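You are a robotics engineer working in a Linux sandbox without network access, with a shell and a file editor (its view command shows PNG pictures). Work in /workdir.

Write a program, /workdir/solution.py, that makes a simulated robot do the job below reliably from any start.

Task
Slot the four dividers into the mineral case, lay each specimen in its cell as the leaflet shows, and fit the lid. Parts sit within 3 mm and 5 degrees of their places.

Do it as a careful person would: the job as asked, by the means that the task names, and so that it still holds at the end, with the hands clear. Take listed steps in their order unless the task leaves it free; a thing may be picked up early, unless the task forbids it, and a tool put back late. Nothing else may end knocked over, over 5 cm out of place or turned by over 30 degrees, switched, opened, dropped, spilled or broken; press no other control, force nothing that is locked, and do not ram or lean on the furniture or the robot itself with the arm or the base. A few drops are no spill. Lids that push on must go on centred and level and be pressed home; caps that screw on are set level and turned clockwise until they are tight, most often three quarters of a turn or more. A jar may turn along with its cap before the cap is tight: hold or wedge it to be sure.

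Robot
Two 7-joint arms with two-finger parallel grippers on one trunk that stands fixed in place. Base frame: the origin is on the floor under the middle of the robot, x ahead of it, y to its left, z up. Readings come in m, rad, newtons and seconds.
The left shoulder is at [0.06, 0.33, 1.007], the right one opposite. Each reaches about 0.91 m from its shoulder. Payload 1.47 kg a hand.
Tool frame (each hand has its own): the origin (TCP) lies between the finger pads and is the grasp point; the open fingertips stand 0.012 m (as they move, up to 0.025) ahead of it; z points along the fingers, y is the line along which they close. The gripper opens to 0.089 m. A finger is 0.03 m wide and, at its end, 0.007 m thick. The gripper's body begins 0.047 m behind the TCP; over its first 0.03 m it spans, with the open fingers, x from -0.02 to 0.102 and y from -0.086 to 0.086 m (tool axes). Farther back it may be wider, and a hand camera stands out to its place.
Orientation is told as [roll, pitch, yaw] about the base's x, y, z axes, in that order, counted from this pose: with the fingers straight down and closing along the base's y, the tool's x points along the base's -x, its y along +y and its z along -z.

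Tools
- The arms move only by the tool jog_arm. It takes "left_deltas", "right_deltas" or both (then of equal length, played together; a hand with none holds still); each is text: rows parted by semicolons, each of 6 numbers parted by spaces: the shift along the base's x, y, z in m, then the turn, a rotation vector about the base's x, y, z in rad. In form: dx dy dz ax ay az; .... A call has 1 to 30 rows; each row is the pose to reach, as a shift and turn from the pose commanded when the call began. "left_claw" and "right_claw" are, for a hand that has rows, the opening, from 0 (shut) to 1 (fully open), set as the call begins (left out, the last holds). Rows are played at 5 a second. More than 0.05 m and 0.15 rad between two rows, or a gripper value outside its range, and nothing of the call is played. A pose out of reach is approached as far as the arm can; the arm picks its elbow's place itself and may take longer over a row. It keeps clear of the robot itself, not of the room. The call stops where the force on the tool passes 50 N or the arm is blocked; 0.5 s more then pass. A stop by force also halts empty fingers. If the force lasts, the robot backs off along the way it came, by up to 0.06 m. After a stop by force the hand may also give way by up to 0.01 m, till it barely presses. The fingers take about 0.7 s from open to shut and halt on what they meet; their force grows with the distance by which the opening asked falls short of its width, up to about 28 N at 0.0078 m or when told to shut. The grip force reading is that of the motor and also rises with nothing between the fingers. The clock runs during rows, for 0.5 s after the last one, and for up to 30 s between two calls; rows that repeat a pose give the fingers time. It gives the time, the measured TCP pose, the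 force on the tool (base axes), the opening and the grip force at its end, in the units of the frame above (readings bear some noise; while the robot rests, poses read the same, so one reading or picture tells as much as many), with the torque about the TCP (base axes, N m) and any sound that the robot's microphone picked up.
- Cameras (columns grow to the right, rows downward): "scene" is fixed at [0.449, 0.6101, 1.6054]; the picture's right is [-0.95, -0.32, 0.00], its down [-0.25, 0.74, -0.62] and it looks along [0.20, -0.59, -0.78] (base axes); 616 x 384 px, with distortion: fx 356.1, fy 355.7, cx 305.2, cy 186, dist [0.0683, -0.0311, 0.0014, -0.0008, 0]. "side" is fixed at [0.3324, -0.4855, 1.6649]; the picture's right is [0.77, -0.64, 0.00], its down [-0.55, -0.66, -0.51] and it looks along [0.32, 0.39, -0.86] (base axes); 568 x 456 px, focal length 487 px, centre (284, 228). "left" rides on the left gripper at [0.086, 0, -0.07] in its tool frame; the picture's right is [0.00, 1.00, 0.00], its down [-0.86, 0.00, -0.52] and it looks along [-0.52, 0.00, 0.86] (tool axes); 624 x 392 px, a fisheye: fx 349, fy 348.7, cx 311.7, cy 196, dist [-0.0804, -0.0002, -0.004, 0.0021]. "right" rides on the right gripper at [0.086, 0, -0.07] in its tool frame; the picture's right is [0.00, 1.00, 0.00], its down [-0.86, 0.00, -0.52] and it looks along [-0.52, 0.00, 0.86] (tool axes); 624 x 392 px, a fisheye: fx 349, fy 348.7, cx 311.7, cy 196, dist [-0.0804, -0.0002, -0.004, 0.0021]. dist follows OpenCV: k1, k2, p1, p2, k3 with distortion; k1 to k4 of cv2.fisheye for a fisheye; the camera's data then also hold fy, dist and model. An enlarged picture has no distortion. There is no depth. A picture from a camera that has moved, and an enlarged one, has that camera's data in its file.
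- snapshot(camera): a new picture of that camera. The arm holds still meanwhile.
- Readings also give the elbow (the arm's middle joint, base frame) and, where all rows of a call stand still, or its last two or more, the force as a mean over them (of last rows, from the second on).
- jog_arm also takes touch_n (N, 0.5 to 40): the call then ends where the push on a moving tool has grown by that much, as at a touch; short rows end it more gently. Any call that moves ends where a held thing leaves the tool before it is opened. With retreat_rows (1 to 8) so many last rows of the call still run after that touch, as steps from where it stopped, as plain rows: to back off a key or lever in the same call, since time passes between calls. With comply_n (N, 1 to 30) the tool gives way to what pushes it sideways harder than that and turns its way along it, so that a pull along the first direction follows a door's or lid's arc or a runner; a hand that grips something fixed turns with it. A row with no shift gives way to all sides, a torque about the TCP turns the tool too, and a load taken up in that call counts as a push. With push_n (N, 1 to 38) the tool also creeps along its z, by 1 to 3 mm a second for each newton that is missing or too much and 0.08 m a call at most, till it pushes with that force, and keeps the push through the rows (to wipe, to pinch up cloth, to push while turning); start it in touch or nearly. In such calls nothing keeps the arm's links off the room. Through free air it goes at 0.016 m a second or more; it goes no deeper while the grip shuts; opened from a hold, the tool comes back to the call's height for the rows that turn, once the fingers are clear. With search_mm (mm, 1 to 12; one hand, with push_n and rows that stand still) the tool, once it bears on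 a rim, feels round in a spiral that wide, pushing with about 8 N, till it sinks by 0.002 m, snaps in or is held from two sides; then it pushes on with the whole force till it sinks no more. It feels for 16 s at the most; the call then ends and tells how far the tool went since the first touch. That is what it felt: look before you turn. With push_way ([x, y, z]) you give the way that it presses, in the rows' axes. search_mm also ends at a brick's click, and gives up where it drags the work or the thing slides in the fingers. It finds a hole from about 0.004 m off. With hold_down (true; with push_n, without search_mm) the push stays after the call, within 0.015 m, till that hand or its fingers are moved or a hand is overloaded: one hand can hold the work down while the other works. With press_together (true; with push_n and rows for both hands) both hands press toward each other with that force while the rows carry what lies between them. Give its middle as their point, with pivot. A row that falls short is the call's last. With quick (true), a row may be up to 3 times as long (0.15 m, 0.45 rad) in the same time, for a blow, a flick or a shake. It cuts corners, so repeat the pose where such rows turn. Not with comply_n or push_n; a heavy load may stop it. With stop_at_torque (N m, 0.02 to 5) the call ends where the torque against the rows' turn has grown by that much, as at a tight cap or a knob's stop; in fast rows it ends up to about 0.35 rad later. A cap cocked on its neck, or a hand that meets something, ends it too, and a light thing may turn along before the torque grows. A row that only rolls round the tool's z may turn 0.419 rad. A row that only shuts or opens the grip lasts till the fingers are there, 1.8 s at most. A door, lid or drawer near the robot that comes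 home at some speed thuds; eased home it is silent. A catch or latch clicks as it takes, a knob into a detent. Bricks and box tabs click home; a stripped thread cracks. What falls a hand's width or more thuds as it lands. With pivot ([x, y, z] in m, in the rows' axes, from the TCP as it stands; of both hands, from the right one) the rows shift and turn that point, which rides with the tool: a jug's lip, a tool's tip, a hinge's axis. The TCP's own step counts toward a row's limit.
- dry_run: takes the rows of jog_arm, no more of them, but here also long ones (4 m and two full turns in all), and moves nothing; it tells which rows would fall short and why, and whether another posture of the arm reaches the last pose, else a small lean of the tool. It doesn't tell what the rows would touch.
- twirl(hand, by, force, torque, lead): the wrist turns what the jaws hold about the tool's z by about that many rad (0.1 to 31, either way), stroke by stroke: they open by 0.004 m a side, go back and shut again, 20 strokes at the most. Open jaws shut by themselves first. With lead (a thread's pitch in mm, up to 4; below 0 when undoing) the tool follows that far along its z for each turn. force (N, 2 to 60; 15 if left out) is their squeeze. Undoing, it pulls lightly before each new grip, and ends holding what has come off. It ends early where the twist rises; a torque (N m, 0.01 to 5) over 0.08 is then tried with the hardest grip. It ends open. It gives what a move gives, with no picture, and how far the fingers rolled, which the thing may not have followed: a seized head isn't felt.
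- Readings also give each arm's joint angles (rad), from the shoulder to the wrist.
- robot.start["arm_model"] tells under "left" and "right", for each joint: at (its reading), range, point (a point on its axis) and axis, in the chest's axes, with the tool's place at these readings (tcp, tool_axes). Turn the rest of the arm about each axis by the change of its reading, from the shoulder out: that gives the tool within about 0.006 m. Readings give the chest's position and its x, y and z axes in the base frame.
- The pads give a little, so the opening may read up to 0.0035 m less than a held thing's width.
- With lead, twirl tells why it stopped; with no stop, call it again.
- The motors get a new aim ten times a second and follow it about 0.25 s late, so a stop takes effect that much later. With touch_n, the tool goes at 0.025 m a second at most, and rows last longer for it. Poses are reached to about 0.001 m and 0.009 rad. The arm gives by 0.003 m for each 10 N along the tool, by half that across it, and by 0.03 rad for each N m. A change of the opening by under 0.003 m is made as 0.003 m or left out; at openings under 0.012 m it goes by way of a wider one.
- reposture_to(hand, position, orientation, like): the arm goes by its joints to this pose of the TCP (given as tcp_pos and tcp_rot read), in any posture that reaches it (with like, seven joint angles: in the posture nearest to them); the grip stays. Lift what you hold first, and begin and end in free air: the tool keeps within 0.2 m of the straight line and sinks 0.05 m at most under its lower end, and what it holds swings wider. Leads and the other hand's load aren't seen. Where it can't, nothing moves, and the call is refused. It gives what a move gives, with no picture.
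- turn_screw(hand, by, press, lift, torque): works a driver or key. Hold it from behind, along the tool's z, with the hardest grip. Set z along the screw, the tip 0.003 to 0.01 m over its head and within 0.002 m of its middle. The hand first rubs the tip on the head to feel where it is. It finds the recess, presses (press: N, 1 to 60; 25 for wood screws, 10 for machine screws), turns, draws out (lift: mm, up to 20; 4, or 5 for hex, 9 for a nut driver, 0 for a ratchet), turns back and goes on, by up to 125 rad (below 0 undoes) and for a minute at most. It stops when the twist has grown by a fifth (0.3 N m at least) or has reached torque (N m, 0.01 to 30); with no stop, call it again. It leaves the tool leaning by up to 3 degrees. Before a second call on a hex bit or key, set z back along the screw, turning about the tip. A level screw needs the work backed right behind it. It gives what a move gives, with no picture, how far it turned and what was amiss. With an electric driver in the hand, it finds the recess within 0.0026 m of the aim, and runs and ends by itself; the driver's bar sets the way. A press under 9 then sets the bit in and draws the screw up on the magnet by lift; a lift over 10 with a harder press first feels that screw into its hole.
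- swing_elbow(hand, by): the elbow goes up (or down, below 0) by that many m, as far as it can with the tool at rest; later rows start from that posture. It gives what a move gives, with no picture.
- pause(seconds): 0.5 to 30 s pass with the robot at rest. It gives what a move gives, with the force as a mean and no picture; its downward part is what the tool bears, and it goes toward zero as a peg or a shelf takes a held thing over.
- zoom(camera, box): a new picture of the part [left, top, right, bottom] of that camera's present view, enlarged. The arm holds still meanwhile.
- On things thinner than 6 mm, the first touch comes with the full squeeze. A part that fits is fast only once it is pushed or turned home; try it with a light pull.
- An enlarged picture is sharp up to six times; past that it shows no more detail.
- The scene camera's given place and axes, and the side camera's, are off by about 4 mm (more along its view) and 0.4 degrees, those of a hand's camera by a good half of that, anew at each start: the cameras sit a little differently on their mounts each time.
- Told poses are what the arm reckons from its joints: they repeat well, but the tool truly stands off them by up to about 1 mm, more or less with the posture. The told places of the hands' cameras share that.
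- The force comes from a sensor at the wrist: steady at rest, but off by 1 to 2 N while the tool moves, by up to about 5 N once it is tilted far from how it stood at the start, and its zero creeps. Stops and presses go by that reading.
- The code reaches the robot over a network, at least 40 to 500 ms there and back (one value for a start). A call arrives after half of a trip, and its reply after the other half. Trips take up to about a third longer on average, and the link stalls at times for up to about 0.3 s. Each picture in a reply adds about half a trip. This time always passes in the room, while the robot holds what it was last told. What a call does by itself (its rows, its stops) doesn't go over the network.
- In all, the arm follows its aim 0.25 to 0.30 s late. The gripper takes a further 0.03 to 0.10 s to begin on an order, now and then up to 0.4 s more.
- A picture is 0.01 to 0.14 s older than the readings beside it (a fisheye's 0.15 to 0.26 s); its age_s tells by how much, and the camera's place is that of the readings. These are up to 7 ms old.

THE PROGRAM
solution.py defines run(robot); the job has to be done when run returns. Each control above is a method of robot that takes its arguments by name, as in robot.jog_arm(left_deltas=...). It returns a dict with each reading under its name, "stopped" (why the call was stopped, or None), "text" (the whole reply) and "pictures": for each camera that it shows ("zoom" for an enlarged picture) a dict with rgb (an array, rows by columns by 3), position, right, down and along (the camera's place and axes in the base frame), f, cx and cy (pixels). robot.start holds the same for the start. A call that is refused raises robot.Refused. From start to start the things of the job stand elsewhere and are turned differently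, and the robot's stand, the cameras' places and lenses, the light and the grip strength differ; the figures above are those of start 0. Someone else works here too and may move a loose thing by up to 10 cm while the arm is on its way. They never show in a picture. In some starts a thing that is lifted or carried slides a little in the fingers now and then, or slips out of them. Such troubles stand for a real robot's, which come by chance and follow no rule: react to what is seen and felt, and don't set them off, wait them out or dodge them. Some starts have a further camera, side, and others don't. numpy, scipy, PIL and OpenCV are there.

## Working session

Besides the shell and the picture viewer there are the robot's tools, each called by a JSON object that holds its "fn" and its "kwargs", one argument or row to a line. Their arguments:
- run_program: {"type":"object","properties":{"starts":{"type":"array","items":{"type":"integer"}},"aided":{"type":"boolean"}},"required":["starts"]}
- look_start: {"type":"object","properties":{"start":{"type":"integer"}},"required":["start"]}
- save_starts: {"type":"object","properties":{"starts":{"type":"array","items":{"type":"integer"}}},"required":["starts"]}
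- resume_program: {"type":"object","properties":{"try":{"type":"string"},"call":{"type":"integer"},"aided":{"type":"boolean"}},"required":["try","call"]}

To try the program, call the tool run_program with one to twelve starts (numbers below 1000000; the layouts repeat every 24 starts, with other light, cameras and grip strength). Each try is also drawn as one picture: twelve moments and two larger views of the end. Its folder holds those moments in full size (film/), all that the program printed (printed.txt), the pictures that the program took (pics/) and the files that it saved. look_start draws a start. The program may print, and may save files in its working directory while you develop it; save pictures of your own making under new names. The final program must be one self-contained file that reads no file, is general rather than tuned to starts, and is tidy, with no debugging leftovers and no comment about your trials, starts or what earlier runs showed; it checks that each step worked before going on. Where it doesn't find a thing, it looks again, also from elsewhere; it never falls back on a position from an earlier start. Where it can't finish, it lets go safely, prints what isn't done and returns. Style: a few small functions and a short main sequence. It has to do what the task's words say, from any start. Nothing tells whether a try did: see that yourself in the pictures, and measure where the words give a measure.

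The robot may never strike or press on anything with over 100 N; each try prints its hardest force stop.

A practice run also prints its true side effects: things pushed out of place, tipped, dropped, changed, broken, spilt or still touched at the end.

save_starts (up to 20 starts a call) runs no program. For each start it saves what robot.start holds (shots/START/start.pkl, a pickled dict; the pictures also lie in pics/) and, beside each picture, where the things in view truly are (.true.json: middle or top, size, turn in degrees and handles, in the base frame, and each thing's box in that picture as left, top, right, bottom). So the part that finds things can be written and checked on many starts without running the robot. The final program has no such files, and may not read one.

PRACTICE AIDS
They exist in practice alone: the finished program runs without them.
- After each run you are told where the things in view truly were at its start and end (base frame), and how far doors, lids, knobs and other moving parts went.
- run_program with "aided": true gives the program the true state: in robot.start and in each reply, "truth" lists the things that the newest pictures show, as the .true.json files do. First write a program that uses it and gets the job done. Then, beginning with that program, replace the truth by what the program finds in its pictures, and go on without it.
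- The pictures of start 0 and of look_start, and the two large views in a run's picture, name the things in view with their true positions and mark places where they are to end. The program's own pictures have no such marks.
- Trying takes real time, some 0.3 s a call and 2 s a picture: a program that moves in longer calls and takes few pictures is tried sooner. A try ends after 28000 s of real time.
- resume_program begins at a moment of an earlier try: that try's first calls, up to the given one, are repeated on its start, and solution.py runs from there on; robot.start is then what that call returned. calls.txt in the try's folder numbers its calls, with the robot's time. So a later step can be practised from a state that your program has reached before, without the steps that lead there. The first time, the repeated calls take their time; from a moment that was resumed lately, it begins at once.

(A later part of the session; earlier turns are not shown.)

```bash
cd /workdir && cat src/kit.py src/arm.py
```

```text
# ---------------------------------------------------------------- the parts

Grips = namedtuple("Grips", "take hold width cost")  # tool poses on a part: as it is taken and once it is held


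def pinch(heading, pitch, tips, width):
    """Tool poses, turned and pitched about the closing line, with the middle of the fingertips at these points."""
    return pose(tips, np.outer(heading, UP)) @ pose(turn=np.outer(-pitch, (0, 1, 0))) @ DOWN @ pose(-tip(width) * UP)


class Part:
    """A rigid thing: its convex solids, what shows of it, its places in the case and where it was last seen."""
    yaws = np.radians(np.arange(-90, 90, 3))
    distance, zenith, span = 0.26, 0.45, 0.34  # how it is looked at
    slack = (0.01, 0.01, 0.01, 0.05, 0.05, 0.05)
    reaches = (0.012, 0.006, 0.003, 0.0015, 0.001)
    proof, glimpse = 0.55, 0.44               # the share of its outline that has to be seen: from all round, from one side
    leeway = np.zeros(6)                      # how far beside its place it may be set
    play = np.ones(3)                         # the axes along which it can lie beside its place
    easy = 20                                 # the cost of a move up to which no better one is sought
    pose = None

    def bodies(self):
        return [] if self.pose is None else [put(self.pose, corners) for corners in self.solids]

    def screens(self):
        """The solids that hide what is behind them."""
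        return self.bodies()

    def footprint(self, T, margin):
        """Points all over the area that it takes up when turned so, a little above what it would lie on."""
        low, high = self.solids[0].min(0), self.solids[0].max(0)
        return box(high - low + margin, (high + low) / 2, 0.015) @ T[:3, :3].T * (1, 1, 0) + 0.009 * UP

    def guesses(self, views):
        return [self.pose]

    def rightings(self, tilt):
        """The angles by which it may be turned back toward upright in one move."""
        return [tilt] if tilt < 0.9 else [min(tilt, 1.4), 0.9, 0.5]

    def presses(self, start, shares):
        """Shut fingertips set on top of it."""
        heading, x, y, *aside = between(shares, (-3.3, 3.3), *[(-0.6, 0.6)] * 2, *[(-0.008, 0.008)] * 2)
        turns = pose(turn=turn_of(inv(start))) @ tool_pose((0, 0, 0), heading, np.c_[x, y])
        holds = turns @ pose(np.c_[(*aside, (turns[:, :3, 2] @ self.solids[0].T).min(1) - tip(0))])
        return Grips(holds, holds, 0 * x, 20 * (x ** 2 + y ** 2) + 200 * norm(aside, axis=0))

    def best(self, views, guesses, slack, marks=None):
        """The pose that explains the views best, and how well; the first guess is the likeliest."""
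        fits = [fit(views, T, marks or self.marks, slack, self.reaches) for T in guesses]
        return fits[np.argmax([support + 0.05 * (index == 0) for index, (_, support) in enumerate(fits)])]

    def measure(self, views, guesses=None):
        return self.best(views, guesses or self.guesses(views), self.slack)

    def refine(self, views, slack):
        """The pose within this slack of the last one that explains the views, and how well."""
        return fit(views, self.pose, self.marks, slack, self.reaches[1:])


class Board(Part):
    """The craft board, with the table, the leaflet behind it and the bench on its right."""
    name, colours, height = "board", ["board"], 0.0
    stencils = [ring((0.32, 0.78), 0.012, 1) + ring((0.344, 0.804), 0.012, -1)]
    yaws = np.radians(np.arange(-30, 31, 2))
    slack = (0.02, 0.02, 0.001, 0.001, 0.001, 0.05)
    marks = [(box((0.32, 0.78, 0.008), (0, 0, -0.004)), -3 * WARM)]
    solids = [marks[0][0], box((2, 2, 0.01), (0, 0, -0.013)), box((0.8, 0.4, 0.18), (0.28, -0.78, 0.08)),
              np.r_[box((0.2, 1.1, 0), (0.29, 0, 0)), box((0.05, 0.5, 0), (0.37, 0, 0.28))]]
    area = box((0.39, 1.1, 0.01), (-0.01, 0, 0))

    def screens(self):
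        return []


class Case(Part):
    name, colours, height = "case", PALE, 0.0
    labels = {name: box((0.0141, 0.0238, 0.0001), (*cell, 0.009))
              for name, cell in zip(SPECIMENS, product((0.06, 0, -0.06), (0.068, 0, -0.068)))}
    stencils = [ring((0.176, 0.2), 0.03, 1) + ring((0.206, 0.23), 0.015, -1)]
    slack = (0.01, 0.01, 0.008, 0.02, 0.02, 0.05)
    solids = frame((0.198, 0.222, RIM), 0.011, (0, 0, RIM / 2)) + [box((0.198, 0.222, FLOOR), (0, 0, FLOOR / 2))]

    def __init__(self):
        self.signs = {"walls": (box((0.198, 0.222, RIM), (0, 0, RIM / 2)), WARM)}
        self.marks = self.signs.values()
        for name, corners in self.labels.items():
            self.show(name, corners)

    def show(self, name, corners):
        """Use what stands out from the lining by its hue as a mark: first its label, later its specimen."""
        hue = np.log(np.add(COLOURS[name], 12) / np.add(COLOURS["lining"], 12)) @ (np.eye(3) - 1 / 3)
        if norm(hue) > 0.2:
            self.signs[name] = (corners, 5 * hue / (hue @ hue))

    def screens(self):
        return self.bodies()[:-1]

    def guesses(self, views):
        return [self.pose @ pose(turn=turn * UP) for turn in (0, np.pi)]


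class Divider(Part):
    colours, height = PALE, 0.012
    slack = (0.01, 0.01, 0.01, 0.3, 0.1, 0.05)
    slide = (0.01, 0.0002, 0.01, 0.002, 0.1, 0.001)  # how it may shift in the fingers
    zenith, release, elbowroom, play = 0.65, 0.012, 0.01, (0, 1, 1)
    lead, press = 0.022, 6.0                 # the depth of its guides and the force to seat it

    def __init__(self, name, length, middle, yaw):
        self.name, self.length = name, length
        self.places = pose((*middle, FLOOR + self.height), (yaw * UP, (yaw + np.pi) * UP))
        self.solids = [box((length, 0.004, 0.024))]
        self.marks = [(self.solids[0], None)]
        self.notches = [(side * 0.034, 0, 0.007) if length > 0.2 else (side * 0.03, 0, -0.007) for side in (-1, 1)]
        thirds = [[((length / 3, width), (along, across), weight) for width, across, weight in
                   ((0.006, 0, 0.8), (0.024, 0, 0.3), (0.004, -0.02, -0.55), (0.004, 0.02, -0.55))]
                  for along in (-length / 3, 0, length / 3)]
        ends = [[((length, 0.006), (0, 0), 0.5), ((0.01, 0.006), (side * (length / 2 - 0.006), 0), 0.5),
                 ((0.01, 0.006), (side * (length / 2 + 0.008), 0), -0.5)] for side in (-1, 1)]
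        self.stencils = thirds + ends

    def shading(self, T, eye):
        """The long faces that show to an eye: the upper one is brighter than all round it, a side is yellower."""
        size, sight = np.ptp(self.solids[0], axis=0), put(inv(T), eye)[1:] / norm(eye - T[:3, 3])
        for normal, width in zip(np.eye(3)[1:] * np.sign(sight)[:, None], abs(sight) * (0.024, 0.004)):
            tint, least = (BRIGHT, 0.001) if T[2, :3] @ normal > 0.7 else (YELLOW, 0.004)
            if width > least:
                yield box(size * (normal == 0), normal * size / 2), tint

    def guesses(self, views):
        """The last pose, and poses near it, standing or fallen, that are pale and lie along lines in the views."""
        rails, core = box((self.length, 0.004, 0.024), step=(0.018, 1, 1)), box((self.length, 0, 0.016), step=(0.03, 1, 1))
        gaps = [np.where(view.free, 1 - np.exp(-view.line_gaps(self.pose[:3, 3]) / 0.003), 0.5) for view in views]
        pale = [sum(map(likeness(view.rgb[::3, ::3]).get, PALE)) for view in views]
        level = pose([*self.pose[:2, 3], BOARD], np.arctan2(self.pose[1, 0], self.pose[0, 0]) * UP)

        def poses(shares, scope):
            *at, yaw, pitch, roll = between(shares, *np.outer((1, 1, 0, 7, 3, 0), (-scope, scope))
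                                            + [(0, 0), (0, 0), (-0.006, 0.055), (0, 0), (0, 0), (-2, 2)])
            return level @ pose(np.transpose(at), Rotation.from_euler("ZYX", np.c_[yaw, pitch, roll]).as_rotvec())

        def cost(T):
            return sum(np.average(sample(gap, view.pixels(put(T, rails)), 0.5), 1,
                                  (put(inv(T), view.camera[None, :3, 3]) * rails > 0)[..., 1:].any(2))
                       - sample(like, view.pixels(put(T, core)) / 3, 0.5).mean(1) / 2
                       for view, gap, like in zip(views, gaps, pale))
        return [self.pose] + [poses(search(lambda shares: cost(poses(shares, scope)), 6), scope)[0]
                              for scope in np.linspace(0.015, 0.085, 8)]

    def notching(self, view, T):
        """How much its colour is broken where it has its notches in this pose."""
        facing = (0, 0.002 * np.sign(put(inv(T), view.camera[:3, 3])[1]), 0)
        colour, seen = view.colours(view.pixels(put(T, [box((0.02, 0, 0), notch, 0.001) + facing for notch in self.notches])))
        level = np.log(colour + 12)
        return (norm(level - np.median(level, 1, keepdims=True), axis=2) * seen).max(1).min()

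    def measure(self, views, guesses=None):
        return self.best(views, guesses or self.guesses(views), self.slack, self.shading)

    def best(self, views, guesses, slack, marks=None):
        """The best pose, turned over if the notches show on the other edge."""
        T, support = super().best(views, guesses, slack, marks)
        both = T @ pose(turn=[(0, 0, 0), (np.pi, 0, 0)])
        return max(both, key=lambda T: np.mean([self.notching(view, T) for view in views]) + 0.1 * T[2, 2]), support

    def rightings(self, tilt):
        """One that has fallen stays so, and one that stands on its head is toppled."""
        return [tilt if tilt < 1 else tilt - np.pi / 2 if tilt < 2.15 else 0.5]

    def grips(self, start, shares):
        if abs(start[2, 2]) < 0.55:
            return self.edge_grips(pose(turn=(-np.sign(start[2, 1]) * np.pi / 2, 0, 0)), shares)
        return self.face_grips(pose(turn=(np.pi * (start[2, 2] < 0), 0, 0)), shares)

    def face_grips(self, upright, shares):
        """Pinches on its faces. A leaning hand tips the divider, which its holder allows by 0.12 rad."""
        side, pitch, lean, along, height = between(shares, (0, 1), (-0.25, 0.6), (-0.4, 0.4), (-0.012, 0.012), (-0.009, 0.004))
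        height += 0.015 * abs(np.sin(pitch))
        holds = pinch(np.pi * side.round(), pitch, np.c_[along, 0 * along, height], 0.004)
        middle = height / 2 + 0.006
        pivot = np.outer(middle - (middle + 0.012) * 0.12 / np.maximum(abs(lean), 0.12), UP)
        takes = pose(pivot, np.outer(lean, (1, 0, 0))) @ pose(-pivot) @ holds
        costs = 12 * abs(lean) + 30 * abs(along) + 100 * abs(height + 0.006 - 0.02 * abs(lean)) + abs(pitch - 0.25)
        return Grips(upright @ takes, upright @ holds, 0.004 + 0 * pitch, costs + 1e3 * (height > 0.006))

    def edge_grips(self, flat, shares):
        """Pinches across its edges as it lies flat, far enough from its middle to leave that free."""
        side, pitch, lean, along, depth = between(shares, (0, 1), (-0.4, 0.4), (-0.09, 0.09), (-0.025, 0.025), (0.002, 0.007))
        height = 0.015 * abs(np.sin(pitch)) + 0.012 * abs(lean) - depth
        holds = flat @ pinch(np.pi * side.round(), pitch, np.c_[along + 0.052 * np.sign(along), 0 * along, height], 0.024)
        takes = flat @ pose(turn=np.outer(lean, (1, 0, 0))) @ inv(flat) @ holds
        costs = 40 * abs(lean) + 30 * abs(along) + 20 * abs(pitch) + 4e5 * (0.007 - depth) ** 2
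        return Grips(takes, holds, 0.024 + 0 * pitch, costs)

    def holders(self):
        """The blocks on the board between which it stands at first."""
        return [put(self.pose, box((0.024, 0.022, 0.008), (side * (self.length / 2 - 0.028), 0, -0.008)))
                for side in (-1, 1)]


class Lid(Part):
    name, colours, height = "lid", ["frame"], 0.013
    places = pose((0, 0, RIM + 0.007), (0 * UP, np.pi * UP))
    stencils = [ring((0.198, 0.222), 0.02, 1) + ring((0.158, 0.182), 0.01, -0.5) + ring((0.218, 0.242), 0.01, -0.5)]
    slack = (0.01, 0.01, 0.01, 0.1, 0.1, 0.05)
    slide = (0.003, 0.003, 0.003, 0.05, 0.05, 0.05)
    release, elbowroom = 0.012, 0.0
    lead, press, glimpse = 0.003, 15.0, 0.38
    solids = [box((0.198, 0.222, 0.013), (0, 0, -0.0065)), box((0.02, 0.02, 0.02), (0, 0, 0.01))]
    marks = [(box((0.198, 0.222, 0.008), (0, 0, -0.004)), WARM), (box((0.1594, 0.1834, 0)), -WARM)]

    def screens(self):
        bars = frame((0.198, 0.222, 0.013), 0.02, (0, 0, -0.0065))
        return [] if self.pose is None else [put(self.pose, corners) for corners in bars + self.solids[1:]]

    def guesses(self, views):
        return [nudge(self.pose, rise * UP, turn * UP) for rise in (0, 0.035) for turn in (0, np.pi / 2)]

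    def grips(self, start, shares):
        """Pinches on its knob."""
        heading, pitch = between(shares, (-np.pi, np.pi), (-0.2, 0.6))
        ahead = 0.007 * np.tan(pitch)
        tips = np.c_[ahead * np.cos(heading), ahead * np.sin(heading), 0.002 + 0.015 * abs(np.sin(pitch))]
        holds = pinch(heading, pitch, tips, 0.02)
        return Grips(holds, holds, 0.0215 + 0 * pitch, abs(pitch))


class Specimen(Part):
    height, yaws = 0.0105, [0.0]
    distance, span = 0.19, 0.1
    stencils = [[((0.028, 0.028), (0, 0), 1), side] for side in ring((0.06, 0.06), 0.008, -4)]
    slack = (0.004, 0.004, 0.004, 0.15, 0.15, 0.2)
    reaches, proof = (0.003, 0.002, 0.001, 0.0007, 0.0005), 0.5
    slide = (0.003, 0.003, 0.003, 0.15, 0.15, 0.15)
    release, elbowroom = 0.0025, 0.04
    lead, easy, leeway = -1, 4, (0.0015, 0.0015, 0, 0.05, 0.05, 0.03)
    turns = np.r_[Rotation.from_rotvec(np.outer(np.arange(0, 6.28, 0.05), UP)).as_matrix(),
                  Rotation.random(30000, random_state=1).as_matrix()]

    def __init__(self, name, case):
        self.name, self.colours, self.case = name, [name], case
        self.places = pose([case.labels[name].mean(0) * (1, 1, 0) + (0.003, 0, FLOOR + self.height)])
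        self.solids = [np.array([corner.split(",") for corner in SPECIMENS[name].split()], float) / 1e4]
        self.marks = [(self.solids[0], None)]
        ends = np.unique(np.sort(ConvexHull(self.solids[0]).simplices[:, [0, 1, 1, 2, 2, 0]].reshape(-1, 2)), axis=0)
        self.ridges = np.r_[self.solids[0], np.vstack(np.array([(1, 3), (2, 2), (3, 1)]) / 4 @ self.solids[0][ends])]

    def screens(self):
        return []

    def middle(self, views):
        """The point near its last place about which all views show most of its colour."""
        shifts, scores = box((0.08, 0.08, 0.03), step=0.002)[None], []
        for view in views:
            like = cv2.GaussianBlur(likeness(view.rgb[::4, ::4])[self.name], (0, 0), 0.0018 * view.scale(self.pose[:3, 3]))
            scores.append(sample(like, view.pixels(self.pose[:3, 3] + shifts) / 4))
        return self.pose[:3, 3] + shifts[0, np.argmax(np.mean(np.sqrt(scores), 0) - 2 * norm(shifts, axis=2))]

    def silhouette(self, view, middle):
        """The planes that touch the specimen's outline about its middle, where that is not hidden or on its label."""
        grid = np.dstack(np.meshgrid(np.arange(-90, 91), np.arange(-90, 91))) * 0.0003
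        pixels = view.pixels(middle) + grid * view.scale(middle)
        colour, seen = view.colours(pixels)
        radius, level = norm(grid, axis=2), np.log(colour + 12)
        labels = np.uint8(np.select([radius < 0.005, ~seen, radius < 0.014, radius < 0.025], [1, 0, 3, 2]))
        grey = level.mean(2, keepdims=True)
        cv2.grabCut(np.uint8(np.clip(128 + 45 * (grey - 4.5) + 170 * (level - grey), 0, 255)), labels, None,
                    np.zeros((1, 65)), np.zeros((1, 65)), 3, cv2.GC_INIT_WITH_MASK)
        inside = cv2.morphologyEx(labels & 1, cv2.MORPH_OPEN, cv2.getStructuringElement(cv2.MORPH_ELLIPSE, (7, 7)))
        blobs = cv2.connectedComponents(inside)[1]
        blob, normals = blobs == blobs[90, 90], pose(turn=np.outer(np.arange(0, 6.28, 0.2), UP))[:, :2, 0]
        outmost = (pixels[blob] @ normals.T).argmax(0)
        _, plain = view.past([put(self.case.pose, self.case.labels[self.name])]).colours(pixels)
        shown = cv2.erode(np.uint8(plain), np.ones((7, 7)))[blob][outmost] > 0
        return view.tangents(pixels[blob][outmost], normals)[shown]

    def guesses(self, views):
        """The last pose, then upright turns and all others, by how well they fill its silhouettes, which may lack a glossy rim."""
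        yield self.pose
        middle = self.middle(views)
        planes = np.vstack([self.silhouette(view, middle) for view in views])
        across, offset = planes[:, :3], planes[:, 3] - planes[:, :3] @ middle
        gaps = offset - np.vstack([(across @ turns @ self.solids[0].T).max(2) for turns in np.array_split(self.turns, 20)])
        shifts, squares = np.zeros((len(gaps), 3)), (across[:, :, None] * across[:, None]).reshape(-1, 9)
        for spread in (0.003, 0.0015, 0.001, 0.0004):
            misses = gaps - shifts @ across.T
            strictness = np.where(misses < 0, 0.1, 1)
            matches = 1 / (1 + strictness * (misses / spread) ** 2)
            weights = strictness * matches
            shifts = np.linalg.solve((weights @ squares).reshape(-1, 3, 3) + 0.02 * np.eye(3), (weights * gaps @ across)[..., None])[..., 0]
        scores = matches.mean(1) + (self.turns[:, 2, 2] > 0.9999)
        for _ in range(250):
            best = scores.argmax()
            scores[(self.turns * self.turns[best]).sum((1, 2)) > 1 + 2 * np.cos(0.3)] = -1
            yield pose(middle + shifts[best], Rotation.from_matrix(self.turns[best]).as_rotvec())

    def measure(self, views, guesses=None):
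        fits = (fit(views, T, self.marks, self.slack, self.reaches) for T in guesses or self.guesses(views))
        return next((found for found in fits if found[1] > self.proof), (self.pose, 0))

    def grips(self, start, shares):
        """Grips from all sides, best where the pads meet it well behind their tips, at places opposite each other."""
        heading, pitch, roll, aside, depth = between(shares, (-3.3, 3.3), (-0.6, 1.05), (-0.45, 0.45), (-0.009, 0.009), (0, 0.014))
        turns = pose(turn=turn_of(inv(start))) @ pinch(heading, pitch, (0, 0, 0), 0) @ pose(turn=np.outer(roll, (1, 0, 0)))
        points = self.ridges @ turns[:, :3, :3]
        across, padded = points[..., 1], points[..., 2] < depth[:, None] - 0.004
        weights = [(padded * np.exp(side * across / 0.0003))[..., None] for side in (-1, 1)]
        near, far = [(weight * points).sum(1) / weight.sum(1) for weight in weights]
        width, turns[:, :3, 3] = np.ptp(across, axis=1), 0
        holds = turns @ pose(np.c_[(near + far)[:, 0] / 2 + aside, across.max(1) - width / 2, depth - tip(width)])
        lowest = put(holds, np.concatenate(fingers(width), 1))[..., 2].min(1) + self.height
        missed = width - np.ptp(padded * across, axis=1)
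        costs = (norm((far - near)[:, ::2], axis=1) / 0.008) ** 2 + (missed / 0.0007) ** 2 + 40 * abs(aside)
        return Grips(holds, holds, width, costs + 800 * np.maximum(0.002 - lowest, 0) * (start[2, 2] > 0.7))


# ---------------------------------------------------------------- arms

PALM = [((0.046, 0.172, 0.06), (0.003, 0, -0.077)), ((0.09, 0.07, 0.06), (0.065, 0, -0.077)),
        ((0.11, 0.11, 0.2), (0, 0, -0.2))]          # gripper body, camera and wrist, as sizes and middles
POSTURE = [-0.7, 0.3, 0.0, 1.6, 0.0, 1.3, 0.0]      # joint angles of a resting arm


def tip(width):
    """How far the fingertips stand ahead of the TCP at this opening."""
    return 0.025 - 2.5 * (width - 0.018) ** 2


def skin(size):
    """Points on a box's broad sides, and close together round its far end."""
    end = [box((*size[:2], 0), (0, 0, size[2] / 2), step) for step in ((0.0012, 1, 1), (1, 0.0012, 1))]
    return np.unique(np.vstack([box(size, step=(0.01, 1, 0.004)), *end]), axis=0)


def fingers(width, shape=box):
    """The convex pieces of both fingers in the tool's frame, at one opening or at each of several."""
    width = np.asarray(width)[..., None]
    return [shape(size) + np.stack([0 * width, side * (width / 2 + out), tip(width) - back], -1)
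            for side in (-1, 1) for size, out, back in (((0.030, 0.007, 0.037), 0.0035, 0.0185),
                                                        ((0.015, 0.007, 0.031), 0.0102, 0.0215),
                                                        ((0.024, 0.02, 0.040), 0.008, 0.057))]


def hand(T, widths, shape=skin):
    """Points all over the fingers, the gripper's body and the wrist, for a stack of tool poses."""
    body = np.vstack([box(size, middle, 0.045) for size, middle in PALM])
    return np.concatenate([put(T, np.concatenate(fingers(widths + np.zeros(len(T)), shape), 1)), put(T, body)], 1)


def raised(T, height):
    return nudge(T, max(0, height - T[2, 3]) * UP)


def backed(T, distance=0.05):
    """A tool pose drawn back along its fingers."""
    return T @ pose(-distance * UP)


class Arm:
    """One arm with its gripper, its camera and the part that it holds."""

    def __init__(self, robot, side):
        self.robot, self.side, self.sign = robot, side, 1 if side == "left" else -1
        self.shoulder = np.array([0.06, 0.33 * self.sign, 0]) + robot.start["chest position"]
        self.load, self.grip, self.parked = None, None, False
        self.read(robot.start)
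        self.lens, self.mount, self.aim = robot.start["pictures"][side], np.eye(4), self.pose
        self.camera = inv(self.pose) @ camera_pose(self.lens)

    def read(self, reply):
        """Take in a reply's readings. What is held goes along with the hand, unless it has slipped out."""
        self.pose = pose(reply[self.side + "_tcp_pos"])
        self.pose[:3, :3] = Rotation.from_euler("xyz", reply[self.side + "_tcp_rot"]).as_matrix() * [-1, 1, -1]
        self.width, self.joints, self.elbow = (reply[self.side + key] for key in ("_width", "_joint angles", "_elbow"))
        if self.load:
            self.load.pose = self.pose @ self.grip
            if self.width < 0.002 or "left the tool" in str(reply["stopped"]):
                self.load.pose[2, 3], self.load = BOARD + FLOOR + self.load.height, None
        return reply

    def bodies(self):
        """The convex pieces of the hand, and the forearm."""
        forearm = np.r_[box((0.13, 0.13, 0.13), put(self.pose, -0.25 * UP)), box((0.13, 0.13, 0.13), self.elbow)]
        return [put(self.pose, piece) for piece in fingers(self.width) + [box(*piece) for piece in PALM]] + [forearm]

    def bearing(self, point):
        return np.arctan2(point[..., 1] - self.shoulder[1], point[..., 0] - self.shoulder[0])

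    def room(self, T):
        """How far tool poses stay within the arm's reach and the wrist's travel; below 0 is beyond."""
        along = T[..., :3, 2]
        span = T[..., :3, 3] - 0.2468 * along - self.shoulder
        axial = (span * along).sum(-1)
        out = span - axial[..., None] * along
        stretch = np.hypot(axial, norm(out, axis=-1) - 0.076)
        roll = np.arctan2((out * T[..., :3, 1]).sum(-1), (out * T[..., :3, 0]).sum(-1))
        bend = 2 * stretch - 0.245 - np.arcsin(axial / norm(span, axis=-1))
        return np.min([0.644 - stretch, (2.75 - abs(roll)) / 10, (bend - 0.2) / 10, (-along[..., 2] - 0.45) / 5], axis=0)

    def jog(self, poses, width=None, **how):
        """Play tool poses as rows; tells whether the arm got to the last one."""
        self.parked = False
        if width is not None:
            how[self.side + "_claw"] = float(np.clip(width / OPEN, 0, 1))
        for first in range(0, len(poses), 30):
            batch = poses[first:first + 30]
            rows = [np.r_[(T - self.aim)[:3, 3], turn_of(T @ inv(self.aim))] for T in batch]
            how[self.side + "_deltas"] = ";".join(" ".join(f"{value:.5f}" for value in row) for row in rows)
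            stopped = self.read(self.robot.jog_arm(**how))["stopped"]
            # Rows count from the commanded pose; the readings scatter round it, so they only correct it in part.
            row = min(batch, key=lambda T: np.dot(apart(T, self.pose), (1, 0.1))) if stopped else batch[-1]
            miss = np.dot(apart(row, self.pose), (1, 0.1))
            self.aim = blend(row, self.pose, 0.25 if miss < 0.003 else 1.0)
            if stopped or miss > 0.007:
                return False
        return True

    def move(self, *goals, pace=1.0, **how):
        """Go through tool poses in straight lines, turning the way that the wrist can."""
        rows, last = [], np.r_[self.aim[:3, 3], attitude(self.aim)]
        middle = self.bearing(last) + self.sign * self.joints[6]
        last[3] = middle + wrap(last[3] - middle)
        for goal in goals:
            new = np.r_[goal[:3, 3], attitude(goal)]
            new[3] = self.bearing(new) + wrap(new[3] - self.bearing(new))
            step = new - last
            count = int(max(norm(step[:3]) / 0.028, (abs(step[3]) + norm(step[4:])) / 0.08) / pace) + 1
            rows += [last + step * (1 - np.cos(np.pi * (i + 1) / count)) / 2 for i in range(count)]
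            last = new
        return self.jog([tool_pose(row[:3], row[3], row[4:]) for row in rows + [last]], **how)

    def travel(self, goal, **how):
        """Go to a pose over all that stands on the table; an arm that falls short tries again from its rest."""
        for attempt in range(2):
            if attempt or abs(self.joints[2]) > 1.4:
                self.park()
            if self.move(raised(self.aim, 0.86), raised(goal, 0.86), goal, **how):
                return True
        return False

    def feel(self, goal, force, step=0.00125):
        """Go straight to a pose until the hand feels this force; tells how far short of it it ended."""
        count = int(np.dot(apart(self.aim, goal), (1, 0.1)) / step) + 1
        self.jog(blend(self.aim, goal, np.r_[np.arange(count) + 1, count] / count), touch_n=force)
        return apart(self.pose, goal)[0]

    def open_to(self, width):
        self.jog([self.aim] * 2, width)

    def let_go(self, spare, distance=0.05):
        """Open the fingers by so much and draw them back."""
        self.load = None
        self.open_to(self.width + spare)
        self.move(backed(self.aim, distance), pace=0.2)

    def over(self, T, height=0.055):
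        """A tool pose raised until all of the held part is at least this high above the board."""
        return nudge(T, max(0, BOARD + height - put(T @ self.grip, np.vstack(self.load.solids))[:, 2].min()) * UP)

    def park(self):
        """Go to a rest at the robot's side, and untwist the arm there."""
        if not self.parked:
            rest = tool_pose((0.48, 0.71 * self.sign, 1.03), 0.7 * self.sign)
            if not self.move(raised(self.aim, 0.92), rest) or abs(self.joints[2]) > 0.8:
                with suppress(self.robot.Refused):
                    self.read(self.robot.reposture_to(hand=self.side, position=rest[:3, 3].tolist(), like=POSTURE,
                                                      orientation=[0, 0, wrap(0.7 * self.sign + np.pi)]))
                    self.aim = self.pose
        self.parked = True

    def zoom(self, frame):
        return self.robot.zoom(camera=self.side, box=frame)["pictures"]["zoom"]

    def look(self, point=None, span=None):
        """An enlarged view of what lies within this span about a point, or else the camera's whole view."""
        size = np.array(self.lens["rgb"].shape[1::-1])
        middle = half = size / 2
        if span:
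            seen = put(inv(self.pose @ self.camera), point)
            half = np.clip(np.arctan(span / 2 / norm(seen)) * self.lens["f"], 52, 190)
            middle = np.clip(seen[:2] / norm(seen) * 1.03 * self.lens["f"] + middle, half, size - half)
        picture = self.zoom([int(v) for v in np.r_[middle - half, middle + half]])
        self.pose = camera_pose(picture) @ inv(self.camera)
        in_view = fingers(self.width) + [box((0.04, 0.16, 0.02), (0, 0, -0.057))]
        return View(picture, self.mount, [put(self.pose, piece) for piece in in_view])

    def facing(self, T, point, distance):
        """Tool poses shifted so that a point lies at this distance in the middle of the camera's view."""
        camera = T @ self.camera
        return nudge(T, point - camera[..., :3, 3] - (distance * camera[..., :3, 2].T).T)

    def vantage(self, point, distance, azimuth, zenith, solids):
        """A pose within reach and clear of the solids from which the camera looks at a point about that way."""
        way = np.array([np.cos(azimuth) * np.sin(zenith), np.sin(azimuth) * np.sin(zenith), -np.cos(zenith)])

        def poses(shares):
            heading, x, y, back = between(shares, (-3.2, 3.2), (-0.9, 0.9), (-0.9, 0.9), (0, 0.25))
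            return self.facing(tool_pose((0, 0, 0), heading, np.c_[x, y]), point, distance + back)

        def cost(shares):
            T = poses(shares)
            gaps = clearance(hand(nudge(T, -0.015 * UP), OPEN, box), solids)
            return (norm((T @ self.camera)[:, :3, 2] - way, axis=1) + 0.5 * (1 + T[:, 2, 2]) + 0.5 * shares[:, 3]
                    + 100 * np.maximum(0.015 - self.room(T), 0) + 1000 * (0.01 - gaps))
        return poses(search(cost, 4, 600))[0]
```

```bash
cd /workdir && sed -n 1,330p src/job.py
```

```text
# ---------------------------------------------------------------- the job

Move = namedtuple("Move", "cost arm goal take hold width opening")


def crowding(T, widths, solids):
    """The cost of tool poses at which the hand comes close to the solids."""
    gaps = clearance(hand(T, widths), solids)
    return 0.3 * (np.maximum(0.003 - gaps, 0) / 0.001) ** 2 + HOPELESS * (gaps < -0.0013)


class Job:
    """The robot's two arms and what they know of the things on the table."""

    def __init__(self, robot):
        self.arms = [Arm(robot, "left"), Arm(robot, "right")]
        self.board, self.case, self.lid = Board(), Case(), Lid()
        self.dividers = [Divider("far long divider", 0.207, (0.03, 0), np.pi / 2),
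                         Divider("near long divider", 0.207, (-0.03, 0), np.pi / 2),
                         Divider("left short divider", 0.183, (0, 0.034), 0),
                         Divider("right short divider", 0.183, (0, -0.034), 0)]
        self.specimens = [Specimen(name, self.case) for name in SPECIMENS]
        self.things = [self.case, self.lid, *self.dividers, *self.specimens]
        self.holders, self.done, self.sweeps, self.misses = [], set(), 0, 0
        self.anchor, self.case_known = np.eye(4), False  # the case's last sure pose, and whether that still holds

    def other(self, arm):
        return self.arms[arm is self.arms[0]]

    def use(self, arm):
        """Get the other arm out of this one's way, unless it holds something."""
        if not self.other(arm).load:
            self.other(arm).park()
        return arm

    def busy(self, but=None):
        """The solids of an arm that holds something."""
        return [body for arm in self.arms if arm.load and arm is not but for body in arm.bodies()]

    def solids(self, but=None):
        return [body for thing in [self.board, *self.things] if thing is not but for body in thing.bodies()] + self.holders

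    def upon(self, part, views, alone=False):
        """The views without what hides a part, or without all other things; nothing lies over the lid."""
        screens = [body for thing in self.things if part not in (thing, self.lid) for body in thing.screens()]
        return [view.past(screens, None if alone else np.vstack(part.bodies())) for view in views]

    def inside(self, T):
        return T is not None and (abs(inv(self.anchor) @ T)[:3, 3] < (0.1, 0.11, 0.07)).all()

    # finding things

    def sweep(self):
        """Look down on the whole table, from other places each time."""
        views, shift = [], (0, 0.06, -0.06)[self.sweeps % 3]
        self.sweeps += 1
        for arm in sorted(self.arms, key=lambda arm: arm.parked):
            for y in (0.46, 0.26, 0.07)[::1 if arm.parked else -1]:
                point = np.array([0.645 + shift, (y + shift / 2) * arm.sign, BOARD])
                T = tool_pose(point, -8 * shift * arm.sign, (0.42 + 2 * max(shift, 0), 0))
                self.use(arm).travel(arm.facing(T, point, 0.36), width=OPEN)
                views.append(arm.look(point, 1.0))
        return views

    def spot(self, part, chart, near=None, wrong=()):
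        """Give a part the pose at which the chart shows it best, rather near its last one and not under other things."""
        twins = [body for thing in self.dividers if thing is not part and part in self.dividers for body in thing.bodies()]
        others = [body for thing in self.things if thing is not part for body in thing.bodies()]
        chance = chart.under([put(self.board.pose, self.board.area)]) * (1 - 0.6 * chart.under(others))
        if near is not None:
            chance /= 1 + (norm(chart.cells - near[:3, 3], axis=2) / 0.3) ** 2
        part.pose = chart.find(part, chance * (1 - chart.under([*twins, *wrong])))

    def survey(self):
        """Find roughly where everything lies."""
        views = self.sweep()
        chart = Chart(views)
        self.board.pose = chart.find(self.board, 1)
        self.board.pose, _ = self.board.measure(self.upon(self.board, views))
        for thing in self.things:
            self.spot(thing, chart)
        self.holders = [block for divider in self.dividers if divider.pose is not None for block in divider.holders()]

    def nearest(self, part):
        """The arm that is to look at a part; for the case, either will do."""
        return min(self.arms, key=lambda arm: norm(part.pose[:3, 3] - arm.shoulder) + 0.15 * self.inside(part.pose) * arm.parked)

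    def views(self, part, arm, count=3):
        """Look at a part from all round."""
        point, views = part.pose[:3, 3], []
        sides = np.arctan2(part.pose[1, 0], part.pose[0, 0]) + np.pi * (0.5 + (2 * np.arange(count) + self.misses) / count)
        poses = [arm.vantage(point, part.distance, side, part.zenith, self.solids()) for side in sides]
        poses.sort(key=lambda T: wrap(attitude(T)[0] - arm.bearing(point)), reverse=arm.sign * arm.joints[6] > 0)
        for T in poses:
            self.use(arm).travel(T, width=OPEN)
            views.append(arm.look(point, part.span))
        return views

    def measure(self, part):
        """Measure a part near where it was last seen, and the case if it lies in it; tells whether it is there."""
        if part.pose is None:
            return False
        arm = self.nearest(part)
        views = self.views(part, arm)
        if part is not self.case and self.inside(part.pose):
            self.follow_case(arm)
        last, (part.pose, _) = part.pose, part.measure(self.upon(part, views, part in self.dividers))
        part.pose, support = part.measure(self.upon(part, views), [part.pose])
        if support < part.proof:
            part.pose, self.misses = last, self.misses + 1
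        elif part is self.case:
            self.settle(part.pose)
        return support >= part.proof

    def settle(self, T):
        """Note a new pose of the case; what lies in it goes along."""
        T = pose([*T[:2, 3], BOARD], yaw_of(T) * UP)
        for thing in self.things:
            if self.inside(thing.pose):
                thing.pose = T @ inv(self.anchor) @ thing.pose
        self.case.pose, self.anchor, self.case_known = T, T, True

    def follow_case(self, arm):
        """Bring the case's pose up to date from where an arm stands; gives the views."""
        views = [arm.look(), arm.look(self.case.pose[:3, 3], 0.34)]
        T, support = self.case.refine(self.upon(self.case, views), (0.003, 0.003, 0.0003, 0.001, 0.001, 0.01))
        self.case_known = support > 0.4
        if self.case_known:
            self.settle(T)
        return views

    def locate(self, part):
        """Measure a part, and search the table for it if it is not where it was."""
        for _ in range(4):
            if self.measure(part):
                return True
            if part is not self.case and not self.case_known and self.locate(self.case):
                continue
            last, chart, wrong = part.pose, Chart(self.sweep()), []
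            for near in (last, None):
                self.spot(part, chart, near, wrong)
                if self.measure(part):
                    return True
                wrong += part.bodies()
            part.pose = last
        return False

    def calibrate(self, arm):
        """Find how the camera truly sits on the hand, from views of the case that have to agree."""
        if self.case.pose is None:
            return False
        fits = [(view.camera, *self.case.measure([view])) for view in self.upon(self.case, self.views(self.case, arm, 5))]
        fits = [(camera, T) for camera, T, support in fits if support > 0.7]
        if len(fits) < 4:
            return False
        corners, start = box((0.15, 0.15, 0)), pose([*fits[0][1][:2, 3], BOARD], yaw_of(fits[0][1]) * UP)

        def misses(x):
            level = put(start @ pose([*x[6:8], 0], x[8] * UP), corners)
            seen = [put(camera @ pose(x[:3], x[3:6]) @ inv(camera) @ T, corners) - level for camera, T in fits]
            return np.r_[np.ravel(seen), 0.2 * x[:6]]
        x = least_squares(misses, np.zeros(9)).x
        if misses(x).std() < 0.001:
            arm.mount = arm.mount @ pose(x[:3], x[3:6])
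            self.settle(start @ pose([*x[6:8], 0], x[8] * UP))
        return misses(x).std() < 0.001

    def prepare(self):
        """Get to know the table and both cameras; tells whether that worked."""
        self.survey()
        return all(self.calibrate(arm) or self.locate(self.case) and self.calibrate(arm)
                   for arm in sorted(self.arms, key=lambda arm: arm.parked))

    # choosing how to move a part

    def judge(self, part, start, goal, arm, kind, shares):
        """The moves from one pose of a part to another that these shares stand for, with their costs."""
        grips, solids = kind(start, shares), self.solids(part)
        first, last, spare = start @ grips.take, goal @ grips.hold, 0.003 + 0.021 * shares[:, -1]
        room = np.min([arm.room(nudge(T, rise * UP)) for T in (first, last) for rise in (0, 0.06)], axis=0)
        costs = grips.cost + 60 * np.maximum(0.015 - room, 0) + 0.005 / spare + 0.2 * arm.parked
        costs += 0.1 * norm(turn_of(goal @ inv(start)))
        costs += sum(2 * (1 + T[:, 2, 2]) + 5 * T[:, 2, 1] ** 2 for T in (first, last)) + (room < 0.002) * 1e3 * (1 - room)
        able = costs < 1e3
        costs[able] += crowding(first[able], (grips.width + spare)[able], solids + self.busy())
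        costs[able] += crowding(last[able], grips.width[able] + part.release, solids)
        return Move(costs, arm, goal, grips.take, grips.hold, grips.width, grips.width + spare)

    def plan(self, part, start, goals, arms=None, kind=None):
        """The best way for one of the free arms to bring a part from a pose to one of the goals."""
        moves, kind = [], kind or part.grips
        for arm, goal in product(arms or [arm for arm in self.arms if not arm.load], goals):
            best = search(lambda shares: self.judge(part, start, goal, arm, kind, shares).cost, 6)
            cost, _, _, *grip = self.judge(part, start, goal, arm, kind, best)
            moves.append(Move(cost[0], arm, goal, *(value[0] for value in grip)))
        return min(moves, key=lambda move: move.cost)

    def offer(self, part, start):
        """The best way to hold up a fallen divider by its edges, so that the other hand can take it by its faces."""
        point = (self.board.pose[0, 3] - 0.05, 0, 0.87)
        return min((self.plan(part, start, pose(point, (arm.sign * np.pi / 4, 0, 0)) @ pose(turn=(0 * UP, np.pi * UP)), [arm])
                    for arm in self.arms), key=lambda move: move.cost)

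    def onward(self, part, start):
        """The best move from a pose toward a part's place."""
        if isinstance(part, Divider) and abs(start[2, 2]) < 0.55:
            return self.offer(part, start)
        return self.plan(part, start, self.case.pose @ part.places)

    def rests(self, part, turn):
        """Free places on the board for a part that is turned so, the handiest first."""
        spots, depth = put(self.board.pose, box((0.26, 0.7, 0), step=0.02)), put(turn, part.solids[0])[:, 2].min()
        spots = spots[np.argsort(norm(spots - (0.5, 0, 0), axis=1))]
        free = clearance(spots[:, None] + part.footprint(turn, part.elbowroom), self.solids(part)) > 0.008
        return [nudge(turn, spot - depth * UP) for spot in spots[free][:36:12]]

    def route(self, part):
        """The next move for a part: toward its place, or else to a rest from where that is easier."""
        direct = self.onward(part, part.pose)
        if direct.cost < part.easy or self.busy():
            return direct
        tipping = np.cross(part.pose[:3, 2], UP)
        tilt = np.arctan2(norm(tipping), part.pose[2, 2])
        for righting, share in product(part.rightings(tilt), (1, 0.5, 0)):
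            turn = pose(turn=tipping / (norm(tipping) + 1e-9) * righting) @ pose(turn=turn_of(part.pose))
            turn = nudge(turn, turn=share * min(wrap(yaw_of(self.case.pose @ part.places) - yaw_of(turn)), key=abs) * UP)
            for rest in self.rests(part, turn):
                move = self.plan(part, part.pose, [rest])
                if move.cost < min(direct.cost - 1, 20):
                    if 0 < righting < tilt or self.onward(part, rest).cost < min(direct.cost - 1.5, 20):
                        return move
                    if direct.cost < 2 * part.easy:
                        return direct
        return direct

    def aim(self, arm, goal):
        """The tool pose that sets the held part on a goal, or a little beside it where that frees the fingers."""
        part, solids = arm.load, self.solids(arm.load)

        def poses(shares):
            offsets = (2 * shares - 1) * part.leeway
            return goal @ pose(offsets[:, :3], offsets[:, 3:]) @ inv(arm.grip)

        def cost(shares):
            T = poses(shares)
            return 12 * norm(shares - 0.5, axis=1) ** 2 + crowding(T, arm.width + part.release, solids) + HOPELESS * (arm.room(T) < -0.003)
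        best = search(cost, 6, 200)
        return poses(best)[0] if cost(best)[0] < HOPELESS else None

    # moving a part

    def take(self, part, move):
        """Grip a part, on the table or in the other hand; tells whether it is held."""
        arm, giver = self.use(move.arm), self.other(move.arm)
        if not arm.travel(backed(part.pose @ move.take, 0.1 if giver.load else 0.05), width=move.opening):
            return False
        if not giver.load:
            views = self.upon(part, [arm.look(part.pose[:3, 3], part.span)])
            T, support = part.refine(views, (0.002, 0.002, 0.0005, 0.005, 0.005, 0.02))
            if support < part.glimpse:
                return False
            part.pose = T
        goal = part.pose @ move.take
        arm.move(backed(goal, 0.04))
        if arm.feel(goal, 3.0, 0.003) < 0.003 or arm.feel(goal, 3.0) < 0.003:
            arm.open_to(0)
            if -0.003 < arm.width - move.width < 0.005:
                slip = inv(arm.pose) @ goal
                arm.load, arm.grip = part, pose(slip[:3, 3] * (1, 0, 1), turn_of(slip) * (0, 1, 0)) @ inv(move.hold)
        if not arm.load:
            arm.let_go(move.opening - arm.width)
        if giver.load:
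            giver.open_to(0)
        if giver.load and arm.load:
            giver.let_go(0.016, 0.1)
        return arm.load is not None

    def spotter(self, arm):
        """A view of a held divider from the other hand, set right by the case; its own hand sees only its edge."""
        eye, point = self.other(arm), arm.load.pose[:3, 3] - 0.02 * UP
        azimuth = -eye.sign * (0.4 + abs(arm.load.pose[0, 0]))
        eye.travel(eye.vantage(point, 0.4, azimuth, 0.85, self.solids() + self.busy()), width=OPEN)
        view = eye.look(point, 0.3).past(arm.bodies()[:-1], point[None])
        T, support = self.case.refine(self.upon(self.case, [view]), (0.003, 0.003, 0.003, 0.002, 0.002, 0.004))
        if support > 0.5:
            view.camera = self.case.pose @ inv(T) @ view.camera
        return view

    def sight(self, arm):
        """Measure the case under a hand and how its part lies in the fingers; tells whether both were seen."""
        part, views = arm.load, self.follow_case(arm)
        if not self.case_known:
            return False
        if part is not self.lid:
            views = [self.spotter(arm) if isinstance(part, Divider) else arm.look(part.pose[:3, 3], 0.07)]
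        slides = np.array([pose(drop * UP, (0, tilt, 0)) for drop, tilt in product((0, 0.004), (0, -0.12, 0.12))])
        T, support = part.best(self.upon(part, views), arm.pose @ slides @ arm.grip, part.slide)
        if support > part.glimpse:
            part.pose, arm.grip = T, inv(arm.pose) @ T
        return support > part.glimpse

    def lower(self, arm, end, seating):
        """Lower the held part by touch and let it go. Where it catches, it is tried a little aside."""
        part = arm.load
        for tap in range(6 if seating else 1):
            aside = nudge(end, put(pose(turn=RANDOM.uniform(0, 2 * np.pi) * UP), (0.0004 * np.sqrt(tap), 0, 0)))
            if not (arm.load and arm.move(arm.over(aside, RIM + 0.004))):
                return
            left = arm.feel(nudge(aside, -0.003 * UP), 2.0) - 0.003
            if arm.load and seating and left < part.lead:
                left = arm.feel(nudge(aside, -0.008 * UP), part.press, 0.001) - 0.008
            if left < (0.0025 if seating else 0.01) or not arm.load:
                arm.let_go(part.release)

    def lay(self, arm, goal):
        """Carry the held part to a goal and set it down there; tells whether it is out of the hand."""
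        seating, place = self.inside(goal), inv(self.case.pose) @ goal
        for _ in range(4 if seating else 2):
            end = self.aim(arm, self.case.pose @ place) if arm.load else None
            if end is None:
                break
            self.use(arm).move(arm.over(arm.aim), arm.over(end))
            if arm.load and seating:
                end = self.aim(arm, self.case.pose @ place) if self.sight(arm) else None
            if end is None:
                break
            self.lower(arm, end, seating)
        return not arm.load
```

```bash
cd /workdir && sed -n '331,$p' src/job.py
```

```text
    def put_down(self, arm, home=None):
        """Free a hand of its part: back where it lay, or on a free place, or else right where it is."""
        goals = [] if home is None or self.inside(home) or home[2, 3] > 0.85 else [home]
        if not any(self.lay(arm, goal) for goal in goals + self.rests(arm.load, pose(turn=turn_of(arm.load.pose)))):
            arm.feel(nudge(arm.aim, (BOARD - arm.aim[2, 3]) * UP), 2.0)
            arm.let_go(0.01)

    def carry(self, part, move):
        """Make a move; a part that is to change hands stays held. Where it can't be taken, its neighbours are measured."""
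        arm, home = move.arm, part.pose
        if self.take(part, move):
            if move.goal[2, 3] > 0.85:
                arm.travel(move.goal @ inv(arm.grip))
            elif not self.lay(arm, move.goal):
                self.put_down(arm, home)
        elif not self.busy():
            for other in self.specimens:
                if other is not part and other.pose is not None and apart(other.pose, home)[0] < 0.075:
                    self.measure(other)

    def rake(self, part):
        """Press lightly on a part that is too hemmed in for a grip, and draw it toward more room."""
        shifts, base = box((0.04, 0.04, 0), step=0.002), [*part.pose[:2, 3], part.bodies()[0][:, 2].min()]
        room = clearance(shifts[:, None] + base + part.footprint(part.pose, 0.012), self.solids(part))
        shift = shifts[np.argmax(room - 0.05 * norm(shifts, axis=1))]
        move = self.plan(part, part.pose, [nudge(part.pose, shift)], kind=part.presses)
        arm, start = move.arm, part.pose @ move.take
        if move.cost < HOPELESS and self.use(arm).travel(backed(start, 0.03), width=0):
            arm.feel(backed(start, -0.01), 1.5)
            arm.move(nudge(arm.aim, shift), pace=0.1, push_n=3, push_way=[0, 0, -1])
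            arm.move(backed(arm.aim), pace=0.2)
            part.pose = move.goal

    def in_place(self, part, share):
        """Whether a part is where it belongs, within this share of the tolerance; it can't lie too low."""
        for goal in self.case.pose @ part.places:
            off = inv(goal) @ part.pose
            off[2, 3] = max(off[2, 3], 0)
            shift, corner = off[:3, 3] * part.play, (put(off, part.solids[0]) - part.solids[0]) * part.play
            if max(norm(shift) / 0.003, norm(turn_of(off)) / np.radians(5), norm(corner, axis=1).max() / 0.004) < share:
                return True
        return False

    def seat(self, part):
        """Note that a part is in its place. A divider's slots leave it no play, and a specimen covers its label."""
        self.done.add(part)
        if part in self.dividers:
            part.pose = min(self.case.pose @ part.places, key=lambda T: apart(T, part.pose)[1])
        if part in self.specimens:
            self.case.show(part.name, put(inv(self.case.pose), part.bodies()[0]))

    def install(self, part):
        """Bring a part to its place and see that it is there."""
        self.done.discard(part)
        for attempt in range(16):
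            if not self.busy() and not (self.locate(part) and (self.case_known or self.locate(self.case))):
                return False
            if self.in_place(part, 0.85 if attempt < 6 else 1.0):
                self.seat(part)
                return True
            move = self.route(part)
            if move.cost < (HOPELESS if attempt % 2 else 25):
                self.carry(part, move)
            elif self.busy():
                self.put_down(self.other(move.arm))
            else:
                self.rake(part)
        return False

    def finish(self):
        """Free both hands and take them away from the table."""
        for arm in self.arms:
            if arm.load:
                self.put_down(arm)
        for arm in self.arms:
            arm.park()


def run(robot):
    job = Job(robot)
    contents = job.dividers + job.specimens
    steps = contents + contents + [job.lid]  # the contents are looked over once more before the lid goes on
    try:
        if job.prepare():
            all(job.install(part) for part in steps)
    except robot.Refused as refusal:
        print("The robot refused a call:", refusal)
    job.finish()
    missing = [part.name for part in contents + [job.lid] if part not in job.done]
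    print("Not in place: " + ", ".join(missing) if missing else "The case is fitted, filled and closed.")
```

```bash
cd /workdir && cat dev.sh build.sh; cat tmp/x3.py; cat src/dev*.py 2>/dev/null | head -220; ls; ls runs 2>/dev/null | tail -20
```

```text
#!/bin/bash
cd /workdir; ./build.sh src/{head,consts,stones,geom,view,kit,arm}.py tmp/dev.py src/job.py tmp/dev2.py "$@"
#!/bin/bash
cd /workdir; cat "$@" > solution.py; python3 -c "import ast;ast.parse(open('solution.py').read())"

# ---- injected troubles
_BUDGET[0] = 420
_SHIFT = {}
_lay2 = Job.lay
def _shifted(self, arm, goal):
    d = _SHIFT.pop(arm.load.name, None) if self.inside(goal) else None
    if d is not None:
        place = inv(self.case.pose) @ goal
        self.settle(nudge(self.case.pose, (*d[:2], 0), d[2] * UP)); goal = self.case.pose @ place
        log('SHIFT case', d)
    return _lay2(self, arm, goal)
Job.lay = _shifted
_carry = Job.carry
def _moved(self, part, move):
    d = _SHIFT.pop('take ' + part.name, None)
    if d is not None:
        part.pose = nudge(part.pose, (*d[:2], 0), d[2] * UP); log('SHIFT', part.name, d)
    return _carry(self, part, move)
Job.carry = _moved
_run = run
def run(robot):
    rng = np.random.default_rng(int(abs(robot.start['left_tcp_pos'][0] + robot.start['pictures']['scene']['position'][0]) * 1e5))
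    names = ["far long divider", "near long divider", "left short divider", "right short divider"]; stones = list(SPECIMENS)
    _DROPS[names[rng.integers(4)]] = [rng.uniform(0.05, 1)]
    for k in rng.choice(9, 2, replace=False): _DROPS[stones[k]] = [rng.uniform(0.6, 1)]
    if rng.random() < 0.5: _DROPS['lid'] = [rng.uniform(0.1, 1)]
    def shift():
        a, r = rng.uniform(0, 6.28), rng.uniform(0.01, 0.06)
        return np.array([0.4 * r * np.cos(a), r * np.sin(a), rng.uniform(-0.15, 0.15)]).round(3)
    every = names + stones + ['lid']
    _SHIFT[every[rng.integers(14)]] = shift()
    _SHIFT['take ' + every[rng.integers(14)]] = shift()
    print('plan', {k: np.round(v, 2).tolist() for k, v in _DROPS.items()}, {k: v.tolist() for k, v in _SHIFT.items()})
    _run(robot)
build.sh
dev.sh
old
pics
runs
shots
solution.py
src
start0
tmp
021_start1
021_start3
021_start7
021_start8
022_start12
022_start13
022_start14
022_start15
022_start17
022_start18
022_start19
022_start20
023_start21
023_start22
023_start23
023_start24
023_start25
023_start26
023_start27
023_start40
```

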